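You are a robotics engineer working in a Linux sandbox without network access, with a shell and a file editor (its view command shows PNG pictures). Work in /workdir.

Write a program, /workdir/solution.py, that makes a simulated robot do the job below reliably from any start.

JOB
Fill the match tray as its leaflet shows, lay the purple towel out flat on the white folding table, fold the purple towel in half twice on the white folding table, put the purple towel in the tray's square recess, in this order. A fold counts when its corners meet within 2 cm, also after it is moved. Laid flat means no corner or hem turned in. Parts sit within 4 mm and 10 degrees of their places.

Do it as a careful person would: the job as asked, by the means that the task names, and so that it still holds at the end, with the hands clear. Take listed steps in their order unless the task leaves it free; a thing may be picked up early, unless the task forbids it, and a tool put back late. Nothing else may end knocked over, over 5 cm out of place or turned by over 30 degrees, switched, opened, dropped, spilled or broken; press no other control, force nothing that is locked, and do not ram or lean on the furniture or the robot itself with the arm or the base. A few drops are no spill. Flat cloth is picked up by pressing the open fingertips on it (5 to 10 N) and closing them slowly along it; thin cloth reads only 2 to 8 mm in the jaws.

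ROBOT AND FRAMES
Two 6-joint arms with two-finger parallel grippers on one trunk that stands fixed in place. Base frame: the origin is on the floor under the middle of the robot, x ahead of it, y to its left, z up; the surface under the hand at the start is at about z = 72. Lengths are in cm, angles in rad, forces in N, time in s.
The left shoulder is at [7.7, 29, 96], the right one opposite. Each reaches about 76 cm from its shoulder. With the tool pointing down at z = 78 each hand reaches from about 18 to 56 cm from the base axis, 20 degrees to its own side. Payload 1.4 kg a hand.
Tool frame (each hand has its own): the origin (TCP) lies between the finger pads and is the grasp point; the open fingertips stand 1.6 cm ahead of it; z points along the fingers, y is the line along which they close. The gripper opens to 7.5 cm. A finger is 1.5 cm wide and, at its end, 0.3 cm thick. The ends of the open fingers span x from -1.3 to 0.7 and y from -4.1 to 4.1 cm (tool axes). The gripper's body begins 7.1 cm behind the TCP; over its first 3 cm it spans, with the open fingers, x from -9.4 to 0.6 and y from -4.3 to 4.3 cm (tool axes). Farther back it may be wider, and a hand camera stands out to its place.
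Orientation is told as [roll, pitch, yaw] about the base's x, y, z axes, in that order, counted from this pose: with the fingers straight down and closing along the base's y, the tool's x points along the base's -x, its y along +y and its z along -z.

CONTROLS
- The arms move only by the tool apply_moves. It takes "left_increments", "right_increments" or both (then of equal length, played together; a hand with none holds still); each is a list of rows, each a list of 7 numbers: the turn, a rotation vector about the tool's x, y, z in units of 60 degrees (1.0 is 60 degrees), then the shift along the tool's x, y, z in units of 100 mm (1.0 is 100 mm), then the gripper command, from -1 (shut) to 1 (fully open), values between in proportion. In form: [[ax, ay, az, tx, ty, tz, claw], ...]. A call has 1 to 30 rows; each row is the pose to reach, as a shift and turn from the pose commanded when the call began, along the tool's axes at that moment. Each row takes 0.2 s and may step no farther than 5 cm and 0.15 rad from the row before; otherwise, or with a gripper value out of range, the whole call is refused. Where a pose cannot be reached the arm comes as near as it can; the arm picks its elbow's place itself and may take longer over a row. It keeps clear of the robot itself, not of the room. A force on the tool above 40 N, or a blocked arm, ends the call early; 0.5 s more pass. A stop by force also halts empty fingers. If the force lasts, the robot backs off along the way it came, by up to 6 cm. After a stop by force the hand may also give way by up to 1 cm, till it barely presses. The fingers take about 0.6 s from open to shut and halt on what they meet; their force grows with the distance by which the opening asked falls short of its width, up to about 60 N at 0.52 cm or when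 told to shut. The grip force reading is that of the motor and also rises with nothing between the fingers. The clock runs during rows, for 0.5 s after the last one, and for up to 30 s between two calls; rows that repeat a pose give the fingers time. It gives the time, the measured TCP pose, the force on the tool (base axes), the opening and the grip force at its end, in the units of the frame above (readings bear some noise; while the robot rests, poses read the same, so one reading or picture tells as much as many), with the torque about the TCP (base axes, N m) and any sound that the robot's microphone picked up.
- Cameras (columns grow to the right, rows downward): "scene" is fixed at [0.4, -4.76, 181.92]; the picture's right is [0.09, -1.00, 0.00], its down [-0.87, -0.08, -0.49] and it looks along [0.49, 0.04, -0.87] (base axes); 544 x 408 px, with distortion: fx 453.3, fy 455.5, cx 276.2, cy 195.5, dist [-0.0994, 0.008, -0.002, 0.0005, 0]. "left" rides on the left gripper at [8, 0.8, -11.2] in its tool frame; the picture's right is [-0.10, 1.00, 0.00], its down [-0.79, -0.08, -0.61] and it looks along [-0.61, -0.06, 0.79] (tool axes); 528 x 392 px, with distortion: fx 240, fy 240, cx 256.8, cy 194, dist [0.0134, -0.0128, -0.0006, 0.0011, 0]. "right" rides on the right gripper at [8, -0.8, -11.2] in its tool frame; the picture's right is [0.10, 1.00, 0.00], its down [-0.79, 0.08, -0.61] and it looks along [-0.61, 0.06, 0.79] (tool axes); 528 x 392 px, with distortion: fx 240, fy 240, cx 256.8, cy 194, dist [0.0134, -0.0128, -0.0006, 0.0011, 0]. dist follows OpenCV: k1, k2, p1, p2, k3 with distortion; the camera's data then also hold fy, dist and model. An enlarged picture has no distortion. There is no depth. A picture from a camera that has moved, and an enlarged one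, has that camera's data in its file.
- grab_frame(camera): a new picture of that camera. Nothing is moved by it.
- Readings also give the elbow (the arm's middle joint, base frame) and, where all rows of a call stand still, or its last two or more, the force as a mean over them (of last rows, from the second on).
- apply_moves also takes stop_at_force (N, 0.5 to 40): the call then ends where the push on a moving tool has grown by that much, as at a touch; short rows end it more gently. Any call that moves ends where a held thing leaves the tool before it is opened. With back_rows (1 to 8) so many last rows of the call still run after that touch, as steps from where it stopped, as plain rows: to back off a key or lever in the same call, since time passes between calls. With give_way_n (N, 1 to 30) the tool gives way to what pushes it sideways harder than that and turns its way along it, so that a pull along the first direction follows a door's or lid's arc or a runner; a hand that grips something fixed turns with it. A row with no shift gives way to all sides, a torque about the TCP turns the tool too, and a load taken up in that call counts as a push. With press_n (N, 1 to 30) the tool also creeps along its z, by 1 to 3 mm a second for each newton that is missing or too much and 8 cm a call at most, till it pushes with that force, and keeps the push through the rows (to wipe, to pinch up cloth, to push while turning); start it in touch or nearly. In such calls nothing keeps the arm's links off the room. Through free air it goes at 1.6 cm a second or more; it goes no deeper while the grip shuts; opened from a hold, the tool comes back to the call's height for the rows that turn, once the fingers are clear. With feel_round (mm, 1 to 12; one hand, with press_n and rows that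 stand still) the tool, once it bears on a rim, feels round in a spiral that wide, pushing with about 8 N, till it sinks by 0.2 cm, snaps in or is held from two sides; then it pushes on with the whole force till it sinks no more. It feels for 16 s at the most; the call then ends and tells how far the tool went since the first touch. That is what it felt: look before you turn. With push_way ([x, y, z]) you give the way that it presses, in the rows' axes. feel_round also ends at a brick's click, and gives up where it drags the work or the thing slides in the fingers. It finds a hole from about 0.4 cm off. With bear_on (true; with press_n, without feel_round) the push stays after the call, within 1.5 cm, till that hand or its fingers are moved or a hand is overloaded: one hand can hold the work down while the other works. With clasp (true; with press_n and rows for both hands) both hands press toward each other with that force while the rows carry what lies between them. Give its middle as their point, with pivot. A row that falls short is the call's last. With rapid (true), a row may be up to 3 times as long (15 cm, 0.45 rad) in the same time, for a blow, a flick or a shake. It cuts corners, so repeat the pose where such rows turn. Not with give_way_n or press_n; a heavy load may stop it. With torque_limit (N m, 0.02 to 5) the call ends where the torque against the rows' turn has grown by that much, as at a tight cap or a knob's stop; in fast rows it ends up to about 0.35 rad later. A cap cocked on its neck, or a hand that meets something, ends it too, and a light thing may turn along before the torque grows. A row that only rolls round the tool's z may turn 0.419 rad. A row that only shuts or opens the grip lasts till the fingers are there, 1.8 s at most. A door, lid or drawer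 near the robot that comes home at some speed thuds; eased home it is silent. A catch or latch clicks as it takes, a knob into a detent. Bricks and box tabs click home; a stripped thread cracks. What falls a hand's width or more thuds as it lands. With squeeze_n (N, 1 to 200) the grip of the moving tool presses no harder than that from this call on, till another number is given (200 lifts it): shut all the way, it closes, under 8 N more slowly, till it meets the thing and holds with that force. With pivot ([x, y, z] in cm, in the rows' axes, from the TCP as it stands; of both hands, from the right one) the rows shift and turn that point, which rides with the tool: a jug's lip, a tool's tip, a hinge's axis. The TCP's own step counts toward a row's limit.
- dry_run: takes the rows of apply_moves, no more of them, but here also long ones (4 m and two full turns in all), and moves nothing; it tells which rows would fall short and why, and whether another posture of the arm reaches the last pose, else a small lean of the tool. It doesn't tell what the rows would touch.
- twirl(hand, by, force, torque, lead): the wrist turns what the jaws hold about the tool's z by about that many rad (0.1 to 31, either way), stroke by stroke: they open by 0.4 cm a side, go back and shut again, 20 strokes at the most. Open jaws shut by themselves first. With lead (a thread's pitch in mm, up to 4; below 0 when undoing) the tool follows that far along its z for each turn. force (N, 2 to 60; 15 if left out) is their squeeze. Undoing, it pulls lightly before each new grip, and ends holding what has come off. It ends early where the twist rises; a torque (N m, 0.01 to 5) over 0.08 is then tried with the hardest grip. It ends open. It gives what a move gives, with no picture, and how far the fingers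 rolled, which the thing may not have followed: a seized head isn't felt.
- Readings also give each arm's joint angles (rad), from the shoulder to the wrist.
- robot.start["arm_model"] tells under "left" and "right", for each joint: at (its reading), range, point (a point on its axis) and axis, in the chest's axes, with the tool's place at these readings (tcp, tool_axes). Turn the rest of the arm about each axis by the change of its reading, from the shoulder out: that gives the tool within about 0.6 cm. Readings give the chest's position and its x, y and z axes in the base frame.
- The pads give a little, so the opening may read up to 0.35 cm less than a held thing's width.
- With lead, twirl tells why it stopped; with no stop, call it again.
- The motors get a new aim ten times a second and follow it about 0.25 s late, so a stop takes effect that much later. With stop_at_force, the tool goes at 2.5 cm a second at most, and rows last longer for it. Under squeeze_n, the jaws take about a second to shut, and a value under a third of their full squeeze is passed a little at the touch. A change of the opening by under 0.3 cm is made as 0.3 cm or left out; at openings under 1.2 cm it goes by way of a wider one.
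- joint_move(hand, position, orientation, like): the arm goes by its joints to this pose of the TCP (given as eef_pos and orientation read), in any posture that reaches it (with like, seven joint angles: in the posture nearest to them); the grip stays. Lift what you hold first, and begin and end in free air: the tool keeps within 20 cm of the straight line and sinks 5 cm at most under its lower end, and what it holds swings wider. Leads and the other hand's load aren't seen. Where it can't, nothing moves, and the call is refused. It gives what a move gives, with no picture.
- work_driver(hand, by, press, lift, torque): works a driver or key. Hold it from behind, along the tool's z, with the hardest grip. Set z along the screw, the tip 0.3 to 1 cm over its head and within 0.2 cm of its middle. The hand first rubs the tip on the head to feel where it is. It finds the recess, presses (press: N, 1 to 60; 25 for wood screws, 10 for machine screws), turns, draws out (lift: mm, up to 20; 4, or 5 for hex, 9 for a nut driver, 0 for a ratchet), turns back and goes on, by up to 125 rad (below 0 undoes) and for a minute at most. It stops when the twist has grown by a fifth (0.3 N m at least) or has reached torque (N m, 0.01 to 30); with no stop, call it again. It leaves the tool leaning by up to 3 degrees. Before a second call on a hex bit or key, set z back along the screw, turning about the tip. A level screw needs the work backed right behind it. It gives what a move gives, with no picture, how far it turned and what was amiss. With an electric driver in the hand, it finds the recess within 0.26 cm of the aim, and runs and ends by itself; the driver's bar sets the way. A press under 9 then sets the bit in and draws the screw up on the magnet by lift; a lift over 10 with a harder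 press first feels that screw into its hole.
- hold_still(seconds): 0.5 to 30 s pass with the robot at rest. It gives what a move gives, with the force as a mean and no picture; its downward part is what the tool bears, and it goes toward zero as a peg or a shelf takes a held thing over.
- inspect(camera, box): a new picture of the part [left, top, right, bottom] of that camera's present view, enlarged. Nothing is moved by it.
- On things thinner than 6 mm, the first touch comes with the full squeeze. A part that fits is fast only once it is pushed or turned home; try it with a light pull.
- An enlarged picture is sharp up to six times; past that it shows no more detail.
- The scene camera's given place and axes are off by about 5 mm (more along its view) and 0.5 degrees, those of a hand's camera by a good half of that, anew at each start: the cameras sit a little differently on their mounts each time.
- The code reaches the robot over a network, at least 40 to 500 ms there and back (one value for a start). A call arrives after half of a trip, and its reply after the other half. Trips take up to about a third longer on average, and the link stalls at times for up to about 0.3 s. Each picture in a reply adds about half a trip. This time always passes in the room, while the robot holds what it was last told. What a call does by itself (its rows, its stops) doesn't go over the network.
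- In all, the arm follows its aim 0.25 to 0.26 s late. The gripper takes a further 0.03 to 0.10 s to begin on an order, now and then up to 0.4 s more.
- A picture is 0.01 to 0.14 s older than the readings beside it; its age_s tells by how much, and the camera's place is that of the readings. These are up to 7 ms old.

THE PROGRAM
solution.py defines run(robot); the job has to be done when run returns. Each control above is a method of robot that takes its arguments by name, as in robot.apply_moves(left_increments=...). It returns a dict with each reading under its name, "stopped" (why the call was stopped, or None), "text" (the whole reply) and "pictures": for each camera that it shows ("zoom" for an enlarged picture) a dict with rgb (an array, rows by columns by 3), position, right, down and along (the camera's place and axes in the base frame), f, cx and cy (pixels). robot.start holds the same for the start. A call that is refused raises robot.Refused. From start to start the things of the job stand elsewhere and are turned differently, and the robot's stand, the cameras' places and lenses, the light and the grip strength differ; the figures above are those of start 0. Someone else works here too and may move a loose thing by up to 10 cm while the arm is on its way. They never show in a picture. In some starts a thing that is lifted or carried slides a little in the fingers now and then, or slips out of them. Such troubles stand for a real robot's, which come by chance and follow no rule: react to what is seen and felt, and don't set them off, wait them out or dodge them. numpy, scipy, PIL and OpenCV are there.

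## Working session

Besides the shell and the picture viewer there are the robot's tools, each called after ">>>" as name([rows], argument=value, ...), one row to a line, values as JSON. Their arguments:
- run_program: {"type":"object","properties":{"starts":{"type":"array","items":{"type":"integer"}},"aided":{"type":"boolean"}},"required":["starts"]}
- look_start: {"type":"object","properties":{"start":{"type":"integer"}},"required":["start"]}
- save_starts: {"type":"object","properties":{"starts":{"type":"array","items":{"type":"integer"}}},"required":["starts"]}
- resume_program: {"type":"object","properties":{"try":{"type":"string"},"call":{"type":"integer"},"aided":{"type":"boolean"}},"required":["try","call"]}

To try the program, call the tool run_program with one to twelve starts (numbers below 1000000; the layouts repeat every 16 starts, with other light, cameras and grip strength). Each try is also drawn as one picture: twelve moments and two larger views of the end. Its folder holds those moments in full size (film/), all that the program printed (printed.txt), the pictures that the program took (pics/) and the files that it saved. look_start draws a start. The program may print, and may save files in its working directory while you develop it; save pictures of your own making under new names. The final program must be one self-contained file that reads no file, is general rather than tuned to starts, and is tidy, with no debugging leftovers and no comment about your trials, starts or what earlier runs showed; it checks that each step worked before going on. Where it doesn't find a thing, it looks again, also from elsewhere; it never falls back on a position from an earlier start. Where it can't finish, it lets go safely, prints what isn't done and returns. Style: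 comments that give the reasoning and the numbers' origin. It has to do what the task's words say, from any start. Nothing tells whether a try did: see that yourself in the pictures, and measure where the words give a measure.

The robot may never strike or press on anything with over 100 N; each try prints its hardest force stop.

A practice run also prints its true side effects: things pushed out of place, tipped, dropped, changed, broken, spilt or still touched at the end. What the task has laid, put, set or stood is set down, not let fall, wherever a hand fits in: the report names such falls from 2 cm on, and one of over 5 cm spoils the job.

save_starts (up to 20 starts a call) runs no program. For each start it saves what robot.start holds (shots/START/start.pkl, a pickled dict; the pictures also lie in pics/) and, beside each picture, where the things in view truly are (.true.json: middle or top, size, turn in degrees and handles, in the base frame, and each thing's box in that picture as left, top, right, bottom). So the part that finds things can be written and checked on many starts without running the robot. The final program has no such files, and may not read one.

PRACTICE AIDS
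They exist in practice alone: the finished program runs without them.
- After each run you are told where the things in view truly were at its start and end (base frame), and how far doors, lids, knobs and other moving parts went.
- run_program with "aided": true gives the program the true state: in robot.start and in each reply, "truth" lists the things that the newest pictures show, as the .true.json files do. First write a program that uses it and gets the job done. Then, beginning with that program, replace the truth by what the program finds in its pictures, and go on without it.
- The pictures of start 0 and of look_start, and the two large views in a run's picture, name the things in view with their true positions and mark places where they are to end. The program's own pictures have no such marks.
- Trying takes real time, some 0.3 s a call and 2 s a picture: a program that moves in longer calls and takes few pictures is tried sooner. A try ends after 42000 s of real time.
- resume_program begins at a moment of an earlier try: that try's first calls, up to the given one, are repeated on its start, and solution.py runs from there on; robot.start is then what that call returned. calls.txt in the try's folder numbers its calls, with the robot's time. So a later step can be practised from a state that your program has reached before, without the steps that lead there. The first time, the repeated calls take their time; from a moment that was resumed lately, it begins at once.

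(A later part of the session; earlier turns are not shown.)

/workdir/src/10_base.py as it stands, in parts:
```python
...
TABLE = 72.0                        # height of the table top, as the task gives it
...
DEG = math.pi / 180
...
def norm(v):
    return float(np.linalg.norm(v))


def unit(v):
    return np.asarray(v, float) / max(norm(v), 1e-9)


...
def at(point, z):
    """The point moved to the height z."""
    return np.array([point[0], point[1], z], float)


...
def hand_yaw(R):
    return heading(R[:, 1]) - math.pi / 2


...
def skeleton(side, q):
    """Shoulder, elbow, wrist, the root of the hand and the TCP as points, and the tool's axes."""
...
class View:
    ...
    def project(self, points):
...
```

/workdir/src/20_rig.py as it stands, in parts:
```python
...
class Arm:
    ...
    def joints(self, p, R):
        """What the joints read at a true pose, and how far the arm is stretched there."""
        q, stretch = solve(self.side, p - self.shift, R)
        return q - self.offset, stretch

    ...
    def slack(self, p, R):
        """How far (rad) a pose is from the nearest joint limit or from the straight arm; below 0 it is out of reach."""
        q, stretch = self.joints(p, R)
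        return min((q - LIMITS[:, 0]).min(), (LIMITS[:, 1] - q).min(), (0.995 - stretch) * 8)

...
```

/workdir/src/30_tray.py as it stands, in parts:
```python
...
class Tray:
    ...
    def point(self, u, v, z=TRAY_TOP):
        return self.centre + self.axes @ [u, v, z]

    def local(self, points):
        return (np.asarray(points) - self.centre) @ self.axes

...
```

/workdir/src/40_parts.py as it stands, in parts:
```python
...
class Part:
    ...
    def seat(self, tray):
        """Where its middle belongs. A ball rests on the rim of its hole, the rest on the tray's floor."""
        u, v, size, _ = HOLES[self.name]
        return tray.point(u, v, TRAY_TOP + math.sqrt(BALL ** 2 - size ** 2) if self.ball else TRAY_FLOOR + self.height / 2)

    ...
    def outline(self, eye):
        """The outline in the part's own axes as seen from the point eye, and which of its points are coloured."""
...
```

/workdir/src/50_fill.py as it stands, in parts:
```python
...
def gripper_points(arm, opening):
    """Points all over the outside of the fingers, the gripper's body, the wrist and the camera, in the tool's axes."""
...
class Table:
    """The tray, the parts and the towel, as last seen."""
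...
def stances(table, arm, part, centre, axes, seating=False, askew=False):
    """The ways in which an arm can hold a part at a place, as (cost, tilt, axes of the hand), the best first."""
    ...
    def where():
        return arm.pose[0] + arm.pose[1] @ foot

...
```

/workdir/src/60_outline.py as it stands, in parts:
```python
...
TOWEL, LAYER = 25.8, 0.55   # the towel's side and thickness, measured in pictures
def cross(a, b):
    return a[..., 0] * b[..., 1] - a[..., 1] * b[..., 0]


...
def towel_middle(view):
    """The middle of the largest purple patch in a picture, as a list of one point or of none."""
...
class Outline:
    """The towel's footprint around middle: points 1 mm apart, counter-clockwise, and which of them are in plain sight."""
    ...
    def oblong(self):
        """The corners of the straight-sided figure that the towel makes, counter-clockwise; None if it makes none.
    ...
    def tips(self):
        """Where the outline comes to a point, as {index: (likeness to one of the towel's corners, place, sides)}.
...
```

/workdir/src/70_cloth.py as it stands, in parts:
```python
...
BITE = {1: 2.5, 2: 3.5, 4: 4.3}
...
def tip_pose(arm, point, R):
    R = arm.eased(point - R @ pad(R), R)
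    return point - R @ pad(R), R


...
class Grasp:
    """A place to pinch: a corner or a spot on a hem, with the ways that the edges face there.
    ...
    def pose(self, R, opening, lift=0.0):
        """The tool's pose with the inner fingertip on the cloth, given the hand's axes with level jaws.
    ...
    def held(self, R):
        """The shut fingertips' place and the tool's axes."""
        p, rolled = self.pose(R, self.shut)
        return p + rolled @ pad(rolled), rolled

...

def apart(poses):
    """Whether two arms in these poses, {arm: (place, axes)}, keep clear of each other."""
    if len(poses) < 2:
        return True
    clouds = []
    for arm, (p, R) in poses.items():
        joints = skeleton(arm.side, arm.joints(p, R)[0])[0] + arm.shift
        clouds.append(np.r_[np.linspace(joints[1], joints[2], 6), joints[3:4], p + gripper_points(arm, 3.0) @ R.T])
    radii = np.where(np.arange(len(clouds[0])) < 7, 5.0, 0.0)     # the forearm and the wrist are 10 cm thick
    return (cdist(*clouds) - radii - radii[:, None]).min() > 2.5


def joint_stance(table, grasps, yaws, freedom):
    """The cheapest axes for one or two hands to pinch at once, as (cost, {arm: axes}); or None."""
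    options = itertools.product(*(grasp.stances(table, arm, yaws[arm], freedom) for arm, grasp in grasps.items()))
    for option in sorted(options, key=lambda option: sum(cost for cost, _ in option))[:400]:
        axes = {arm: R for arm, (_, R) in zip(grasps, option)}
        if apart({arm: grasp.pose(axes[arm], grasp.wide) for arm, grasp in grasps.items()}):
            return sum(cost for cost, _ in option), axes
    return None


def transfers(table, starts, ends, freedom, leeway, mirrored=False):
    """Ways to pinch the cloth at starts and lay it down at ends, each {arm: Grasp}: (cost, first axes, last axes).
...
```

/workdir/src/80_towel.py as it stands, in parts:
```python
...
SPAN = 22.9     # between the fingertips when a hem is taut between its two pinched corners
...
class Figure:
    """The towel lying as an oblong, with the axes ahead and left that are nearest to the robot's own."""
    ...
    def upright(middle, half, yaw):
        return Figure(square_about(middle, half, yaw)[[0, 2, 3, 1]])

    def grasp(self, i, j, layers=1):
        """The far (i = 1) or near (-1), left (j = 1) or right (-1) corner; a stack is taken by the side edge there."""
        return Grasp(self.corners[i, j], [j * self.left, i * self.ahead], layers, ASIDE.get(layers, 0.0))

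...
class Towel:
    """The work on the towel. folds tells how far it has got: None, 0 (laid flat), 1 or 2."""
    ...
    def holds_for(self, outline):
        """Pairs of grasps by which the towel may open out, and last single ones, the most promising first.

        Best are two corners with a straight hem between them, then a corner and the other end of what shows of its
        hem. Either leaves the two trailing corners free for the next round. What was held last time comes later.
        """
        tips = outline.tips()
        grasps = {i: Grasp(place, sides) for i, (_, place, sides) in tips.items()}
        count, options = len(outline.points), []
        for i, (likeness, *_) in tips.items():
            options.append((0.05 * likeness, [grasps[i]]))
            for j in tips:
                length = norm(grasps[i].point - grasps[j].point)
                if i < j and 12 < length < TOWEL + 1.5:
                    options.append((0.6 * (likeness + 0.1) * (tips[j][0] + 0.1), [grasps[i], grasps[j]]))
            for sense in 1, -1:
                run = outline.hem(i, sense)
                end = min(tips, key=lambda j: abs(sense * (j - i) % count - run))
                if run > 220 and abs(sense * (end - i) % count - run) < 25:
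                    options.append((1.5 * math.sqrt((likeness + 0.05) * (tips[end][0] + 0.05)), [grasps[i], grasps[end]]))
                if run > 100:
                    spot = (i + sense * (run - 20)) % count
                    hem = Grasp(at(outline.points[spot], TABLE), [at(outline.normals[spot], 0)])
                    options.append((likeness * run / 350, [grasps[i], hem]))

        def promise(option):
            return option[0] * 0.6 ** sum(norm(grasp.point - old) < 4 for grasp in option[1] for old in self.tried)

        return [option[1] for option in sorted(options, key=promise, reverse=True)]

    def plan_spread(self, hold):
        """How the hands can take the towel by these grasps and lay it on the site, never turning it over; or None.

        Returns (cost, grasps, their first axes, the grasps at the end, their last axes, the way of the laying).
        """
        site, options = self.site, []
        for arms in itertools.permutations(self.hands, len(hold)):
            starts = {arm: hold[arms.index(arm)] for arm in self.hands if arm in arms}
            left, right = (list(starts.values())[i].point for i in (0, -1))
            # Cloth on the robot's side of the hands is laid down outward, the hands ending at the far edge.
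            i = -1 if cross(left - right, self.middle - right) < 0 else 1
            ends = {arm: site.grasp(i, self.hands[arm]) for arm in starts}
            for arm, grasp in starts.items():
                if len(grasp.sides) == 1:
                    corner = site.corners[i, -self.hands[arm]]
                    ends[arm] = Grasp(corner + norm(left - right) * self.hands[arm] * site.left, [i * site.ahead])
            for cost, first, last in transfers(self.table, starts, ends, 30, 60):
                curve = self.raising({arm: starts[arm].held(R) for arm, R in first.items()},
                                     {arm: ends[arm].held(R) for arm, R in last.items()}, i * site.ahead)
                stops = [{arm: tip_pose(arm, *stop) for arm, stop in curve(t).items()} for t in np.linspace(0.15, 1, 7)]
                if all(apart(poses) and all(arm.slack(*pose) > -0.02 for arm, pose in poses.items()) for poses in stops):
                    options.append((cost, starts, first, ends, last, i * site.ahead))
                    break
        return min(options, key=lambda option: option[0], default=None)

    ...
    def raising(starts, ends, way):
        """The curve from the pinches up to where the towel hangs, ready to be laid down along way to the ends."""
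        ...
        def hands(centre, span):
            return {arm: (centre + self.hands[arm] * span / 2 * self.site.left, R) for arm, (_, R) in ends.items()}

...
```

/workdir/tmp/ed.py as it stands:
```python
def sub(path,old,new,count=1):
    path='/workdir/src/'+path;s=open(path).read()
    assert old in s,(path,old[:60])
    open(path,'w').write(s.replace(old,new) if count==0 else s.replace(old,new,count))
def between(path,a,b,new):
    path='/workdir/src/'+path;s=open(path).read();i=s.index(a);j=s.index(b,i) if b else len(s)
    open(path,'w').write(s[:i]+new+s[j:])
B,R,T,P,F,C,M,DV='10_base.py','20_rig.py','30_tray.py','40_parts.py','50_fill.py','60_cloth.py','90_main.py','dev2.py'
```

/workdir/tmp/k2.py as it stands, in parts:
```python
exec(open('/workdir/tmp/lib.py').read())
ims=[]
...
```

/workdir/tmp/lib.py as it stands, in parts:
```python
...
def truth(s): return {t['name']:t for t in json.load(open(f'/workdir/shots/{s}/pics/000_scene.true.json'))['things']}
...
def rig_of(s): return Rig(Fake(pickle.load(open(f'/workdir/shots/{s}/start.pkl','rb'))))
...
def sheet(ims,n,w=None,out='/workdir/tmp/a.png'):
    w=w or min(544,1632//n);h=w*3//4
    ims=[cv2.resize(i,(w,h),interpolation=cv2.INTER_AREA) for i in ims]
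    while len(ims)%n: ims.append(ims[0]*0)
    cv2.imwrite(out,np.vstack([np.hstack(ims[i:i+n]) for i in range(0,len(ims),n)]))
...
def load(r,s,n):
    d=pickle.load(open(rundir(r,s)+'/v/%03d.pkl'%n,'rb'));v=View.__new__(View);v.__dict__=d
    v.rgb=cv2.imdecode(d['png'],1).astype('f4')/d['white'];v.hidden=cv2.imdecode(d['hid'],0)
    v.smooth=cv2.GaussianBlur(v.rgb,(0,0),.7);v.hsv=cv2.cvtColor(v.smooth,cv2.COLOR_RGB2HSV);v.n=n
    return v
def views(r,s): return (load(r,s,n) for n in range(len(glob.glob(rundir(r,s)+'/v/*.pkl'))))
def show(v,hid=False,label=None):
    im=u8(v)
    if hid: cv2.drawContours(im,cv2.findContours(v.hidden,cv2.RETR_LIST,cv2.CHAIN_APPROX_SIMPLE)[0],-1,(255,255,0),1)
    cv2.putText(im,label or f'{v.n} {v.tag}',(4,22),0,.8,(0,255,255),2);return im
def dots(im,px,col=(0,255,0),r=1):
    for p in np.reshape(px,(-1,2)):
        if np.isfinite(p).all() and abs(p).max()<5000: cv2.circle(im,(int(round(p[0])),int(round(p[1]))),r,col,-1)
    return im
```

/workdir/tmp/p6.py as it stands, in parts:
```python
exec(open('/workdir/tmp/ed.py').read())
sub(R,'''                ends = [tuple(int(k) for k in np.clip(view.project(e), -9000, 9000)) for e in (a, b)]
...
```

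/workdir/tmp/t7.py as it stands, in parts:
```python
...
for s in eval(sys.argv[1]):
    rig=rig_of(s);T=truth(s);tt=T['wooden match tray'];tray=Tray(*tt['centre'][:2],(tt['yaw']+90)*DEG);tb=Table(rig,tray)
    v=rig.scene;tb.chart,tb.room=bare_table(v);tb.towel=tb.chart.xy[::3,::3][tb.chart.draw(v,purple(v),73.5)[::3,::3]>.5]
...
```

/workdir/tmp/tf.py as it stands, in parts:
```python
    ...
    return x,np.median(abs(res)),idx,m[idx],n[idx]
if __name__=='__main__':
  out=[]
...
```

```bash
cd /workdir
cat > tmp/u1.py <<'E'
exec(open('/workdir/tmp/lib.py').read())
def setup(v,s):
    rig=rig_of(s%16);T=v.truth['wooden match tray'];tray=Tray(*T['centre'][:2],(T['yaw']+90)*DEG)
    table=Table(rig,tray)
    for p in table.parts: p.centre,p.axes,p.seated=p.seat(tray),tray.axes,True
    tw=Towel.__new__(Towel);tw.table,tw.rig=table,rig;tw.hands=dict(zip(rig.arms.values(),(1,-1)));tw.tried=[];tw.folds=None
    tw.site=Figure.upright(at((39,tray.point(0,44)[1]),TABLE),TOWEL/2,0.)
    return tw
if __name__=='__main__':
  ims=[]
  for r,s,n in eval(sys.argv[1]):
    v=load(r,s,n);tw=setup(v,s);m=towel_middle(v)[0];t0=time.time()
    o=Outline([v],m,28,1);tw.middle=o.middle;im=show(v,label=f'{s}/{n}')
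    dots(im,v.project(np.c_[o.points,np.full(len(o.points),TABLE)][::5]),(255,255,0))
    for i,(q,p,sd) in o.tips().items():
        px=v.project(p);cv2.putText(im,'%.2f'%q,(int(px[0]),int(px[1])),0,.6,(0,0,255),2)
    c=o.oblong();print(s,n,'area %.0f'%o.area,'seen',o.seen.all(),None if c is None else (np.round(Figure(c).depths,1),np.round(Figure(c).widths,1)),'miss %.2f wavy %.2f'%(getattr(o,'missing',9),getattr(o,'wavy',9)))
    if len(sys.argv)>3:
      for k,h in enumerate(tw.holds_for(o)):
        p=tw.plan_spread(h)
        if p:
            for a,g in p[1].items():
                px=v.project(g.point);cv2.circle(im,px.astype(int).tolist(),9,(0,255,0) if a.side=='left' else (255,0,0),2)
            print('   hold',k,'cost %.1f'%p[0],'way',p[5][0],[(a.side[0],len(g.sides),g.point[:2],round(hand_yaw(p[2][a])/DEG),round(math.asin(-p[2][a][2,0])/DEG),'->',round(hand_yaw(p[4][a])/DEG),round(math.asin(-p[4][a][2,0])/DEG)) for a,g in p[1].items()],'%.1fs'%(time.time()-t0))
            break
    ims.append(im)
  sheet(ims,int(sys.argv[2]))
E
python3 tmp/u1.py "[(10,0,202),(10,3,197),(10,4,17),(10,7,27),(10,9,168),(10,11,25),(10,12,17),(10,14,161),(10,21,17),(10,28,17),(10,21,32),(10,28,32),(10,4,32),(10,20,32),(10,21,47),(10,12,32)]" 4 plan
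```

```text
0 202 area 218 seen True None miss 14.00 wavy 4.11
   hold 0 cost 2.1 way -1.0 [('l', 2, array([62.68,  7.71]), -27, 31, '->', 55, 10), ('r', 2, array([ 53.85, -13.77]), -25, 10, '->', -45, -7)] 0.8s
3 197 area 250 seen True None miss 3.47 wavy 1.69
   hold 1 cost 2.1 way -1.0 [('l', 2, array([60.37, 23.55]), -12, 18, '->', 55, 10), ('r', 2, array([52.5 , -0.51]), -14, 31, '->', -45, -7)] 1.4s
4 17 area 258 seen True None miss 146.27 wavy 2.96
   hold 0 cost 4.7 way -1.0 [('l', 2, array([64.59,  7.98]), -17, 37, '->', 35, -7), ('r', 2, array([50.85, -1.66]), -81, -15, '->', -15, -7)] 0.8s
7 27 area 270 seen True None miss 509.59 wavy 3.24
   hold 1 cost 3.9 way -1.0 [('l', 2, array([58.47, 10.8 ]), -3, 25, '->', 55, 10), ('r', 2, array([46.1 ,  0.27]), -81, -15, '->', -15, -7)] 1.7s
9 168 area 211 seen True None miss 622.26 wavy 3.17
   hold 0 cost 2.2 way -1.0 [('l', 2, array([63.49,  8.93]), -29, 37, '->', 55, 10), ('r', 2, array([ 55.05, -12.32]), -18, 18, '->', -45, -7)] 0.8s
11 25 area 237 seen True None miss 33.81 wavy 3.96
   hold 0 cost 1.8 way 1.0 [('l', 2, array([58.39, 25.6 ]), -11, 18, '->', -45, 10), ('r', 2, array([52.08,  2.2 ]), -7, 31, '->', 45, 37)] 0.6s
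12 17 area 219 seen True None miss 31.11 wavy 3.52
   hold 1 cost 3.1 way -1.0 [('l', 2, array([57.75, -0.78]), -26, 31, '->', 55, 10), ('r', 2, array([ 50.33, -22.84]), -232, 2, '->', -255, 10)] 1.3s
14 161 area 257 seen True None miss 183.43 wavy 2.42
   hold 0 cost 3.6 way -1.0 [('l', 2, array([68.06,  8.57]), -29, 43, '->', 35, -7), ('r', 2, array([55.55, -1.66]), 57, 31, '->', -225, 18)] 0.5s
21 17 area 221 seen True None miss 1125.11 wavy 3.43
   hold 0 cost 2.5 way -1.0 [('l', 2, array([57.86,  5.02]), -24, 25, '->', 55, 10), ('r', 2, array([ 51.52, -17.64]), -231, 10, '->', -255, 10)] 0.8s
28 17 area 222 seen True None miss 5.55 wavy 2.46
   hold 1 cost 3.1 way -1.0 [('l', 2, array([57.68, -0.68]), -24, 31, '->', 55, 10), ('r', 2, array([ 50.27, -22.72]), -232, 2, '->', -255, 10)] 1.3s
21 32 area 587 seen True None miss 3.04 wavy 1.53
   hold 0 cost 0.9 way -1.0 [('l', 2, array([29.23, 36.58]), 34, 10, '->', 55, 10), ('r', 2, array([25.22, 11.75]), -234, 18, '->', -225, 18)] 1.3s
28 32 area 589 seen True None miss 3.70 wavy 1.55
   hold 0 cost 1.4 way -1.0 [('l', 2, array([27.88, 32.16]), 36, 2, '->', 55, 10), ('r', 2, array([25.26,  6.89]), -232, 18, '->', -225, 18)] 1.4s
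4 32 area 530 seen True None miss 2.86 wavy 3.13
   hold 0 cost 0.5 way -1.0 [('l', 2, array([26.52, 33.23]), 69, 10, '->', 55, 10), ('r', 2, array([35.61,  9.12]), -204, 10, '->', -225, 18)] 1.3s
20 32 area 558 seen True None miss 1.82 wavy 2.17
   hold 0 cost 0.8 way -1.0 [('l', 2, array([25.84, 33.53]), 55, 10, '->', 55, 10), ('r', 2, array([34.26,  9.25]), -205, 10, '->', -225, 18)] 1.3s
21 47 area 312 seen True None miss 1.81 wavy 0.90
   hold 0 cost 1.6 way -1.0 [('l', 2, array([26.61, 22.18]), -81, 10, '->', -125, 10), ('r', 2, array([49.27, 10.99]), 35, 31, '->', -55, 10)] 1.1s
12 32 area 656 seen True (array([25.6, 25.5]), array([25.7, 25.8])) miss 0.50 wavy 0.06
   hold 0 cost 1.8 way -1.0 [('l', 2, array([26.1 , 30.26]), 39, -7, '->', 55, 10), ('r', 2, array([24.92,  4.54]), -228, 25, '->', -225, 18)] 1.3s
```

View /workdir/tmp/a.png

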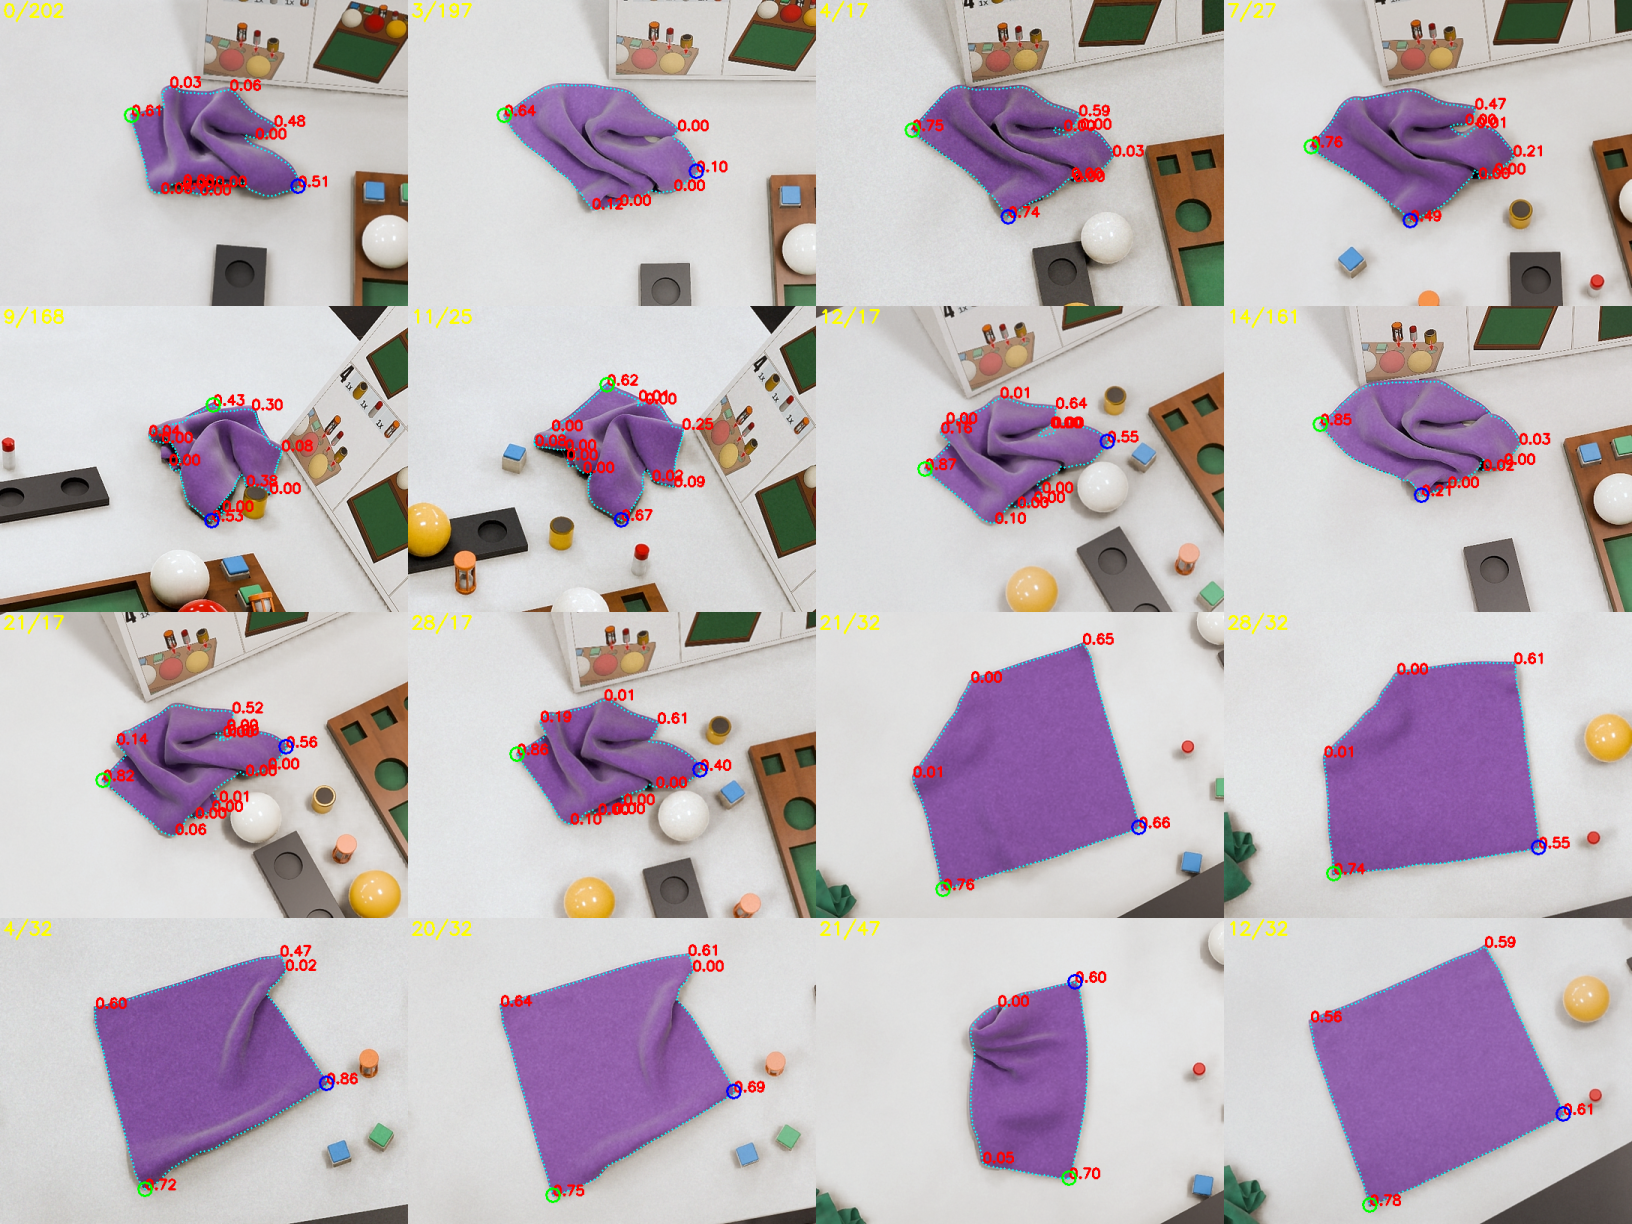

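```bash
cd /workdir && python3 - <<'E'
exec(open('/workdir/tmp/ed.py').read())
W='80_towel.py'
sub(W,'''                length = norm(grasps[i].point - grasps[j].point)
                if i < j and 12 < length < TOWEL + 1.5:
                    options.append((0.6 * (likeness + 0.1) * (tips[j][0] + 0.1), [grasps[i], grasps[j]]))
''','''                between = grasps[j].point - grasps[i].point
                if i < j and 12 < norm(between) < TOWEL + 1.5:
                    # Neighbouring corners have the cloth to one side of them; a hold across the middle leaves it doubled.
                    aside = min(1.0, abs(cross(unit(between), outline.middle - grasps[i].point)) / 4)
                    options.append((0.6 * (likeness + 0.1) * (tips[j][0] + 0.1) * aside ** 2, [grasps[i], grasps[j]]))
''')
sub(W,"transfers(self.table, starts, ends, 30, 60)","transfers(self.table, starts, ends, 50, 70)")
E
python3 tmp/u1.py "[(10,0,202),(10,3,197),(10,4,17),(10,7,27),(10,9,168),(10,11,25),(10,12,17),(10,14,161),(10,21,17),(10,28,17),(10,9,164),(10,11,19)]" 4 plan
```

```text
0 202 area 218 seen True None miss 14.00 wavy 4.11
   hold 3 cost 1.7 way -1.0 [('l', 2, array([51.94,  3.09]), -80, 25, '->', -125, 10), ('r', 2, array([ 53.85, -13.77]), -25, 10, '->', -45, -7)] 3.3s
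3 197 area 250 seen True None miss 3.47 wavy 1.69
   hold 2 cost 0.5 way 1.0 [('l', 2, array([60.37, 23.55]), -12, 18, '->', -45, 10)] 1.9s
4 17 area 258 seen True None miss 146.27 wavy 2.96
   hold 0 cost 4.7 way -1.0 [('l', 2, array([64.59,  7.98]), -17, 37, '->', 35, -7), ('r', 2, array([50.85, -1.66]), -81, -15, '->', -15, -7)] 1.0s
7 27 area 270 seen True None miss 509.59 wavy 3.24
   hold 2 cost 6.3 way -1.0 [('l', 1, array([56.98,  9.66]), -86, 37, '->', -60, 18), ('r', 2, array([46.1 ,  0.27]), -81, 10, '->', -15, -15)] 4.6s
9 168 area 211 seen True None miss 622.26 wavy 3.17
   hold 3 cost 2.4 way -1.0 [('l', 2, array([52.89,  4.64]), -94, 31, '->', -125, 10), ('r', 2, array([ 55.05, -12.32]), -18, 18, '->', -45, -7)] 2.4s
11 25 area 237 seen True None miss 33.81 wavy 3.96
   hold 11 cost 0.8 way 1.0 [('l', 2, array([52.08,  2.2 ]), -7, 18, '->', -245, 10)] 8.8s
12 17 area 219 seen True None miss 31.11 wavy 3.52
   hold 3 cost 1.6 way -1.0 [('l', 2, array([47.17, -5.19]), -101, 31, '->', -135, 18), ('r', 2, array([ 50.33, -22.84]), -22, 10, '->', -55, 10)] 3.9s
14 161 area 257 seen True None miss 183.43 wavy 2.42
   hold 0 cost 3.6 way -1.0 [('l', 2, array([68.06,  8.57]), -29, 43, '->', 35, -7), ('r', 2, array([55.55, -1.66]), 57, 31, '->', -225, 18)] 0.7s
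21 17 area 221 seen True None miss 1125.11 wavy 3.43
   hold 7 cost 0.7 way 1.0 [('l', 2, array([57.86,  5.02]), -24, 25, '->', -45, 10)] 8.4s
28 17 area 222 seen True None miss 5.55 wavy 2.46
   hold 4 cost 1.6 way -1.0 [('l', 2, array([47.12, -5.11]), -103, 31, '->', -135, 18), ('r', 2, array([ 50.27, -22.72]), -22, 10, '->', -55, 10)] 4.6s
9 164 area 199 seen False None miss 60.68 wavy 3.74
   hold 2 cost 1.1 way 1.0 [('l', 2, array([63.19,  8.77]), -30, 37, '->', -45, 10)] 1.9s
11 19 area 255 seen False None miss 40.12 wavy 3.12
   hold 4 cost 0.3 way 1.0 [('l', 2, array([58.  , 25.46]), -12, 18, '->', -45, 10)] 3.0s
```

View /workdir/tmp/a.png

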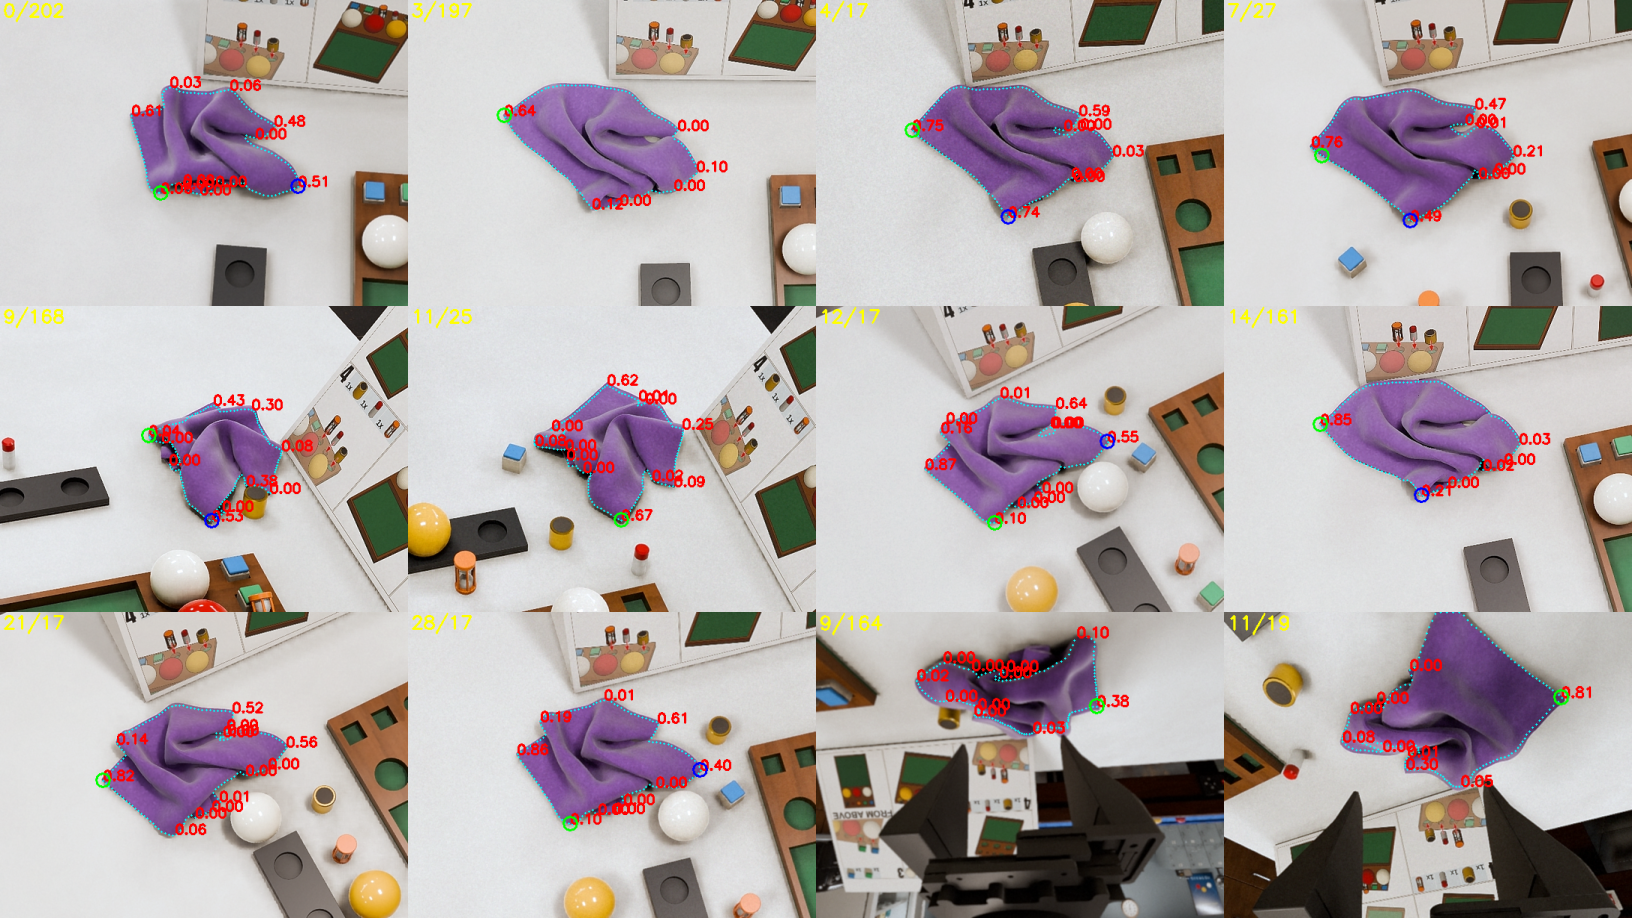

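```bash
cd /workdir && cat > tmp/u2.py <<'E'
__name__='x';exec(open('/workdir/tmp/u1.py').read())
for r,s,n in eval(sys.argv[1]):
    v=load(r,s,n);tw=setup(v,s);o=Outline([v],towel_middle(v)[0],28,1);tw.middle=o.middle;table=tw.table
    L,Rr=tw.hands
    for h in tw.holds_for(o)[:3]:
        if len(h)<2: continue
        h=sorted(h,key=lambda g:-g.point[1]);st={L:h[0],Rr:h[1]}
        print(s,[(len(g.sides),g.point[:2],round(g.yaw/DEG),'u',round(table.tray.local(g.point)[0],1)) for g in h],'d %.1f'%norm(h[0].point-h[1].point))
        for a,g in st.items(): print('    ',a.side,[[(round(hand_yaw(R)/DEG),round(math.asin(-R[2,0])/DEG)) for c,R in g.stances(table,a,g.yaw+f,50)][:4] for f in (0,math.pi)])
        print('     joint',[joint_stance(table,st,{a:st[a].yaw+f for a,f in zip(st,fl)},50) is not None for fl in itertools.product((0,math.pi),repeat=2)],'plan',tw.plan_spread(h) is not None)
E
python3 tmp/u2.py "[(10,12,17),(10,0,202),(10,21,17),(10,3,197),(10,7,27)]"
```

```text
12 [(2, array([57.75, -0.78]), -26, 'u', np.float64(23.2)), (1, array([48.81, -3.87]), 18, 'u', np.float64(14.3))] d 9.5
     left [[(-26, 31), (-26, 37), (-26, 43), (-36, 31)], []]
     right [[(18, 10), (18, 18), (8, 10), (28, 10)], [(-212, 2), (-212, -7), (-212, -15)]]
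     joint [False, False, False, False] plan False
12 [(2, array([57.75, -0.78]), -26, 'u', np.float64(23.2)), (2, array([ 57.7 , -19.22]), 188, 'u', np.float64(23.2))] d 18.4
     left [[(-26, 31), (-26, 37), (-26, 43), (-36, 31)], []]
     right [[], [(8, 18), (8, 25), (-2, 18), (18, 18)]]
     joint [False, True, False, False] plan False
12 [(2, array([61.5 , -4.69]), -25, 'u', np.float64(27.0)), (2, array([ 57.7 , -19.22]), 188, 'u', np.float64(23.2))] d 15.0
     left [[(-25, 43), (-35, 43), (-15, 43), (-45, 43)], []]
     right [[], [(8, 18), (8, 25), (-2, 18), (18, 18)]]
     joint [False, True, False, False] plan False
0 [(2, array([62.68,  7.71]), -27, 'u', np.float64(23.2)), (2, array([ 62.31, -10.61]), 191, 'u', np.float64(22.8))] d 18.3
     left [[(-27, 31), (-27, 37), (-27, 43), (-17, 31)], []]
     right [[], [(11, 31), (11, 37), (21, 31), (1, 31)]]
     joint [False, True, False, False] plan False
0 [(2, array([62.68,  7.71]), -27, 'u', np.float64(23.2)), (1, array([53.7 ,  4.97]), 14, 'u', np.float64(14.2))] d 9.4
     left [[(-27, 31), (-27, 37), (-27, 43), (-17, 31)], []]
     right [[(14, 31), (14, 37), (4, 31), (24, 31)], []]
     joint [False, False, False, False] plan False
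0 [(2, array([62.68,  7.71]), -27, 'u', np.float64(23.2)), (2, array([67.27, -4.73]), 256, 'u', np.float64(27.8))] d 13.3
     left [[(-27, 31), (-27, 37), (-27, 43), (-17, 31)], []]
     right [[], [(26, 43)]]
     joint [False, True, False, False] plan False
21 [(2, array([57.86,  5.02]), -24, 'u', np.float64(23.4)), (1, array([49.03,  1.61]), 23, 'u', np.float64(14.5))] d 9.5
     left [[(-24, 25), (-24, 31), (-14, 25), (-24, 37)], []]
     right [[(23, 18), (23, 25), (13, 18), (33, 18)], [(-207, 2), (-207, -7), (-207, -15)]]
     joint [False, False, False, False] plan False
21 [(2, array([57.86,  5.02]), -24, 'u', np.float64(23.4)), (2, array([ 58.83, -13.66]), 191, 'u', np.float64(24.3))] d 18.7
     left [[(-24, 25), (-24, 31), (-14, 25), (-24, 37)], []]
     right [[(-219, -15)], [(11, 25), (11, 18), (11, 31), (1, 25)]]
     joint [True, True, False, False] plan False
21 [(2, array([61.54,  1.37]), -22, 'u', np.float64(27.0)), (2, array([ 58.83, -13.66]), 191, 'u', np.float64(24.3))] d 15.3
     left [[(-22, 37), (-22, 43), (-12, 37), (-32, 37)], []]
     right [[(-219, -15)], [(11, 25), (11, 18), (11, 31), (1, 25)]]
     joint [False, True, False, False] plan False
3 [(2, array([60.37, 23.55]), -12, 'u', np.float64(25.9)), (2, array([47.84, 12.62]), 67, 'u', np.float64(13.3))] d 16.6
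     left [[(-12, 18), (-12, 25), (-2, 18), (-12, 31)], []]
     right [[(67, 31), (67, 37), (67, 43), (57, 31)], []]
     joint [True, False, False, False] plan False
3 [(2, array([60.37, 23.55]), -12, 'u', np.float64(25.9)), (2, array([48.34,  9.15]), 115, 'u', np.float64(13.8))] d 18.8
     left [[(-12, 18), (-12, 25), (-2, 18), (-12, 31)], []]
     right [[(-265, 43), (85, 37), (85, 43), (75, 31)], []]
     joint [True, False, False, False] plan False
7 [(2, array([58.47, 10.8 ]), -3, 'u', np.float64(24.0)), (1, array([47.28,  1.  ]), 32, 'u', np.float64(12.8))] d 14.9
     left [[(-3, 25), (-3, 31), (-13, 25), (7, 25)], [(-143, -15)]]
     right [[(32, 10), (32, 18), (32, 25), (22, 10)], []]
     joint [True, False, False, False] plan False
7 [(2, array([58.47, 10.8 ]), -3, 'u', np.float64(24.0)), (2, array([46.1 ,  0.27]), 69, 'u', np.float64(11.6))] d 16.2
     left [[(-3, 25), (-3, 31), (-13, 25), (7, 25)], [(-143, -15)]]
     right [[(69, 10), (69, 18), (79, 10), (59, 10)], [(-81, 10), (-71, 10), (-81, 2), (-71, 2)]]
     joint [True, True, False, False] plan False
7 [(1, array([56.98,  9.66]), 44, 'u', np.float64(22.5)), (2, array([46.1 ,  0.27]), 69, 'u', np.float64(11.6))] d 14.4
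     left [[(34, 31), (44, 37), (34, 37), (44, 43)], [(-86, 37), (-86, 43)]]
     right [[(69, 10), (69, 18), (79, 10), (59, 10)], [(-81, 10), (-71, 10), (-81, 2), (-71, 2)]]
     joint [False, True, True, True] plan True
```

```bash
cd /workdir && python3 - <<'E'
exec(open('/workdir/tmp/ed.py').read())
W='80_towel.py'
between(W,"            ends = {arm: site.grasp(i, self.hands[arm]) for arm in starts}","            for cost, first, last in transfers",'''            ends = {arm: site.grasp(i, self.hands[arm]) for arm in starts}
            # The hands may get no farther apart than they are. One that holds a hem takes all of the shortfall.
            on_hem = [arm for arm, grasp in starts.items() if len(grasp.sides) == 1]
            for arm in (on_hem or ends) if len(ends) == 2 else ():
                shortfall = (TOWEL - norm(left - right)) / len(on_hem or ends)
                ends[arm] = Grasp(ends[arm].point - shortfall * self.hands[arm] * site.left, ends[arm].sides[len(on_hem):])
''')
sub(W,"transfers(self.table, starts, ends, 50, 70)","transfers(self.table, starts, ends, 50, 90)")
E
python3 tmp/u1.py "[(10,0,202),(10,3,197),(10,4,17),(10,7,27),(10,9,168),(10,11,25),(10,12,17),(10,14,161),(10,21,17),(10,28,17),(10,9,164),(10,11,19)]" 4 plan | grep -v area
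```

```text
   hold 3 cost 1.6 way -1.0 [('l', 2, array([51.94,  3.09]), -80, 25, '->', -125, 10), ('r', 2, array([ 53.85, -13.77]), -25, 10, '->', -45, -7)] 3.7s
   hold 0 cost 2.2 way -1.0 [('l', 2, array([60.37, 23.55]), -12, 18, '->', 45, -7), ('r', 2, array([47.84, 12.62]), 67, 31, '->', -225, 18)] 1.0s
   hold 0 cost 4.7 way -1.0 [('l', 2, array([64.59,  7.98]), -17, 37, '->', 35, -7), ('r', 2, array([50.85, -1.66]), -81, -15, '->', -15, -7)] 1.1s
   hold 2 cost 6.3 way -1.0 [('l', 1, array([56.98,  9.66]), -86, 37, '->', -60, 18), ('r', 2, array([46.1 ,  0.27]), -81, 10, '->', -15, -15)] 5.2s
   hold 3 cost 2.2 way -1.0 [('l', 2, array([52.89,  4.64]), -94, 31, '->', -125, 10), ('r', 2, array([ 55.05, -12.32]), -18, 18, '->', -45, -7)] 2.9s
   hold 4 cost 2.7 way 1.0 [('l', 2, array([58.39, 25.6 ]), -11, 18, '->', -45, 10), ('r', 2, array([60.2 ,  5.86]), 17, 43, '->', 45, 43)] 3.7s
   hold 3 cost 1.6 way -1.0 [('l', 2, array([47.17, -5.19]), -101, 31, '->', -135, 18), ('r', 2, array([ 50.33, -22.84]), -22, 10, '->', -45, -7)] 4.5s
   hold 0 cost 3.6 way -1.0 [('l', 2, array([68.06,  8.57]), -29, 43, '->', 35, -7), ('r', 2, array([55.55, -1.66]), 57, 31, '->', -225, 18)] 0.8s
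   hold 7 cost 0.7 way 1.0 [('l', 2, array([57.86,  5.02]), -24, 25, '->', -45, 10)] 9.5s
   hold 4 cost 1.6 way -1.0 [('l', 2, array([47.12, -5.11]), -103, 31, '->', -135, 18), ('r', 2, array([ 50.27, -22.72]), -22, 10, '->', -45, -7)] 5.2s
   hold 1 cost 2.7 way -1.0 [('l', 2, array([63.19,  8.77]), -30, 37, '->', 45, -7), ('r', 2, array([55.27, -3.1 ]), 8, 31, '->', -225, 25)] 1.9s
   hold 1 cost 2.5 way 1.0 [('l', 2, array([58.  , 25.46]), -12, 18, '->', -45, 10), ('r', 2, array([59.33,  6.05]), 19, 43, '->', 45, 43)] 1.6s
```

```bash
cd /workdir && cat > tmp/u3.py <<'E'
__name__='x';exec(open('/workdir/tmp/u1.py').read())
def gap(poses):
    clouds=[]
    for arm,(p,R) in poses.items():
        j=skeleton(arm.side,arm.joints(p,R)[0])[0]+arm.shift
        clouds.append(np.r_[np.linspace(j[1],j[2],6),j[3:4],p+gripper_points(arm,3.0)@R.T])
    radii=np.where(np.arange(len(clouds[0]))<7,5.0,0.0);d=cdist(*clouds)-radii-radii[:,None]
    return round(float(d.min()),1)
_t=transfers
def transfers(table,starts,ends,*a,**k):
    r=_t(table,starts,ends,*a,**k);print('   transfers',[(g.point[:2]) for g in starts.values()],len(r))
    for cost,first,last in r:
        i=1 if list(ends.values())[0].inward[0]<0 else -1
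        c=Towel.raising({arm:starts[arm].held(R) for arm,R in first.items()},{arm:ends[arm].held(R) for arm,R in last.items()},i*tw.site.ahead)
        stops=[{arm:tip_pose(arm,*s) for arm,s in c(t).items()} for t in np.linspace(.15,1,7)]
        print('      ',i,[(round(hand_yaw(R)/DEG),round(math.asin(-R[2,0])/DEG)) for R in [*first.values(),*last.values()]],'gap',[gap(p) for p in stops],'slack',np.array([[a.slack(*q) for a,q in p.items()] for p in stops]).T.tolist().__repr__()[:0],np.array([[a.slack(*q) for a,q in p.items()] for p in stops]).min(0))
    return r
for r,s,n,ks in eval(sys.argv[1]):
    v=load(r,s,n);tw=setup(v,s);o=Outline([v],towel_middle(v)[0],28,1);tw.middle=o.middle
    H=tw.holds_for(o)
    for k in ks: print(s,k);tw.plan_spread(H[k])
E
python3 tmp/u3.py "[(10,12,17,[1]),(10,0,202,[0]),(10,21,17,[1]),(10,7,27,[0,1])]"
```

```text
12 1
   transfers [array([ 57.7 , -19.22]), array([57.75, -0.78])] 0
   transfers [array([57.75, -0.78]), array([ 57.7 , -19.22])] 1
       1 [(-26, 31), (8, 18), (-35, 10), (45, 25)] gap [1.8, 1.5, 0.7, 0.6, 0.8, 0.1, 0.7] slack  [0.04 0.59]
0 0
   transfers [array([ 62.31, -10.61]), array([62.68,  7.71])] 0
   transfers [array([62.68,  7.71]), array([ 62.31, -10.61])] 1
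       1 [(-27, 31), (11, 31), (-45, 10), (45, 37)] gap [1.6, 0.9, 0.9, 0.5, 0.9, 1.1, 0.9] slack  [0.07 0.43]
21 1
   transfers [array([ 58.83, -13.66]), array([57.86,  5.02])] 0
   transfers [array([57.86,  5.02]), array([ 58.83, -13.66])] 2
       1 [(-24, 25), (11, 25), (-45, 10), (45, 31)] gap [1.5, 1.1, 0.9, 0.5, 0.9, 0.4, 0.4] slack  [0.16 0.67]
       1 [(-44, 43), (-219, -15), (-65, 25), (-205, -7)] gap [0.4, 0.5, 0.6, 0.7, 0.9, 0.6, 0.6] slack  [0.44 0.04]
7 0
   transfers [array([58.47, 10.8 ]), array([47.28,  1.  ])] 1
       -1 [(-3, 25), (32, 31), (45, -7), (90, 25)] gap [2.5, 2.2, 2.6, 3.3, 4.5, 4.5, 5.1] slack  [0.03 0.02]
   transfers [array([47.28,  1.  ]), array([58.47, 10.8 ])] 0
7 1
   transfers [array([58.47, 10.8 ]), array([46.1 ,  0.27])] 2
       -1 [(-3, 25), (69, 31), (45, -7), (-225, 18)] gap [2.1, 2.1, 2.1, 3.6, 4.2, 4.4, 4.5] slack  [0.03 0.02]
       -1 [(-3, 25), (-71, -7), (55, 10), (-5, -7)] gap [1.9, 2.6, 2.8, 3.5, 4.7, 4.8, 4.0] slack  [0.03 0.04]
   transfers [array([46.1 ,  0.27]), array([58.47, 10.8 ])] 0
```

```bash
cd /workdir && python3 - <<'E'
exec(open('/workdir/tmp/ed.py').read())
W='80_towel.py';C='70_cloth.py'
sub(C,'''def apart(poses):
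    """Whether two arms in these poses, {arm: (place, axes)}, keep clear of each other."""''','''def apart(poses, margin):
    """Whether two arms in these poses, {arm: (place, axes)}, keep that far from each other."""''')
sub(C,"radii[:, None]).min() > 2.5","radii[:, None]).min() > margin")
sub(C,"if apart({arm: grasp.pose(axes[arm], grasp.wide) for arm, grasp in grasps.items()}):","if apart({arm: grasp.pose(axes[arm], grasp.shut) for arm, grasp in grasps.items()}, 3.0):")
sub(C,"[:400]","[:900]")
sub(W,"all(apart(poses) and","all(apart(poses, 1.3) and")
between(W,"            for arm in (on_hem or ends) if len(ends) == 2 else ():","            for cost, first, last in transfers",'''            span = math.dist(*(grasp.point + BITE[1] * grasp.inward for grasp in (hold[0], hold[-1])))
            shortfall = max(0.0, SPAN + 1.6 * len(on_hem) - span) / len(on_hem or ends) * (len(ends) - 1)
            for arm in on_hem or ends:
                ends[arm] = Grasp(ends[arm].point - shortfall * self.hands[arm] * site.left, ends[arm].sides[len(on_hem):])
''')
E
python3 tmp/u1.py "[(10,0,202),(10,3,197),(10,4,17),(10,7,27),(10,9,168),(10,11,25),(10,12,17),(10,14,161),(10,21,17),(10,28,17),(10,9,164),(10,11,19)]" 4 plan | grep -v area
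```

```text
   hold 0 cost 3.0 way 1.0 [('l', 2, array([62.68,  7.71]), -27, 37, '->', -35, 10), ('r', 2, array([ 62.31, -10.61]), 11, 31, '->', 45, 43)] 0.8s
   hold 0 cost 2.3 way -1.0 [('l', 2, array([60.37, 23.55]), -12, 18, '->', 45, -7), ('r', 2, array([47.84, 12.62]), 67, 37, '->', -225, 25)] 1.0s
   hold 0 cost 3.5 way -1.0 [('l', 2, array([64.59,  7.98]), -7, 37, '->', 45, -7), ('r', 2, array([50.85, -1.66]), 59, 37, '->', -235, 25)] 1.2s
   hold 0 cost 2.7 way -1.0 [('l', 2, array([58.47, 10.8 ]), -3, 25, '->', 35, -7), ('r', 1, array([47.28,  1.  ]), 32, 37, '->', 90, 25)] 1.4s
   hold 3 cost 2.6 way -1.0 [('l', 2, array([52.89,  4.64]), -94, 31, '->', -125, 18), ('r', 2, array([ 55.05, -12.32]), -18, 18, '->', -45, -15)] 2.9s
   hold 3 cost 3.9 way -1.0 [('l', 2, array([45.65, 16.74]), -69, 37, '->', -95, 25), ('r', 2, array([52.08,  2.2 ]), -7, 31, '->', -45, -15)] 3.5s
   hold 3 cost 1.6 way -1.0 [('l', 2, array([47.17, -5.19]), -101, 31, '->', -135, 18), ('r', 2, array([ 50.33, -22.84]), -22, 10, '->', -45, -7)] 4.9s
   hold 0 cost 3.6 way -1.0 [('l', 2, array([68.06,  8.57]), -29, 43, '->', 35, -7), ('r', 2, array([55.55, -1.66]), 57, 31, '->', -225, 18)] 0.8s
   hold 2 cost 6.5 way 1.0 [('l', 2, array([61.54,  1.37]), -22, 37, '->', -45, 43), ('r', 2, array([ 58.83, -13.66]), 61, 43, '->', -265, 43)] 3.6s
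   hold 4 cost 1.6 way -1.0 [('l', 2, array([47.12, -5.11]), -103, 31, '->', -135, 18), ('r', 2, array([ 50.27, -22.72]), -22, 10, '->', -45, -7)] 5.3s
   hold 1 cost 2.9 way -1.0 [('l', 2, array([63.19,  8.77]), -30, 31, '->', 45, -7), ('r', 2, array([55.27, -3.1 ]), 8, 37, '->', -225, 25)] 1.9s
   hold 0 cost 2.9 way -1.0 [('l', 2, array([58.  , 25.46]), -12, 18, '->', 45, 2), ('r', 1, array([47.09, 18.49]), 27, 43, '->', 90, 43)] 1.0s
```

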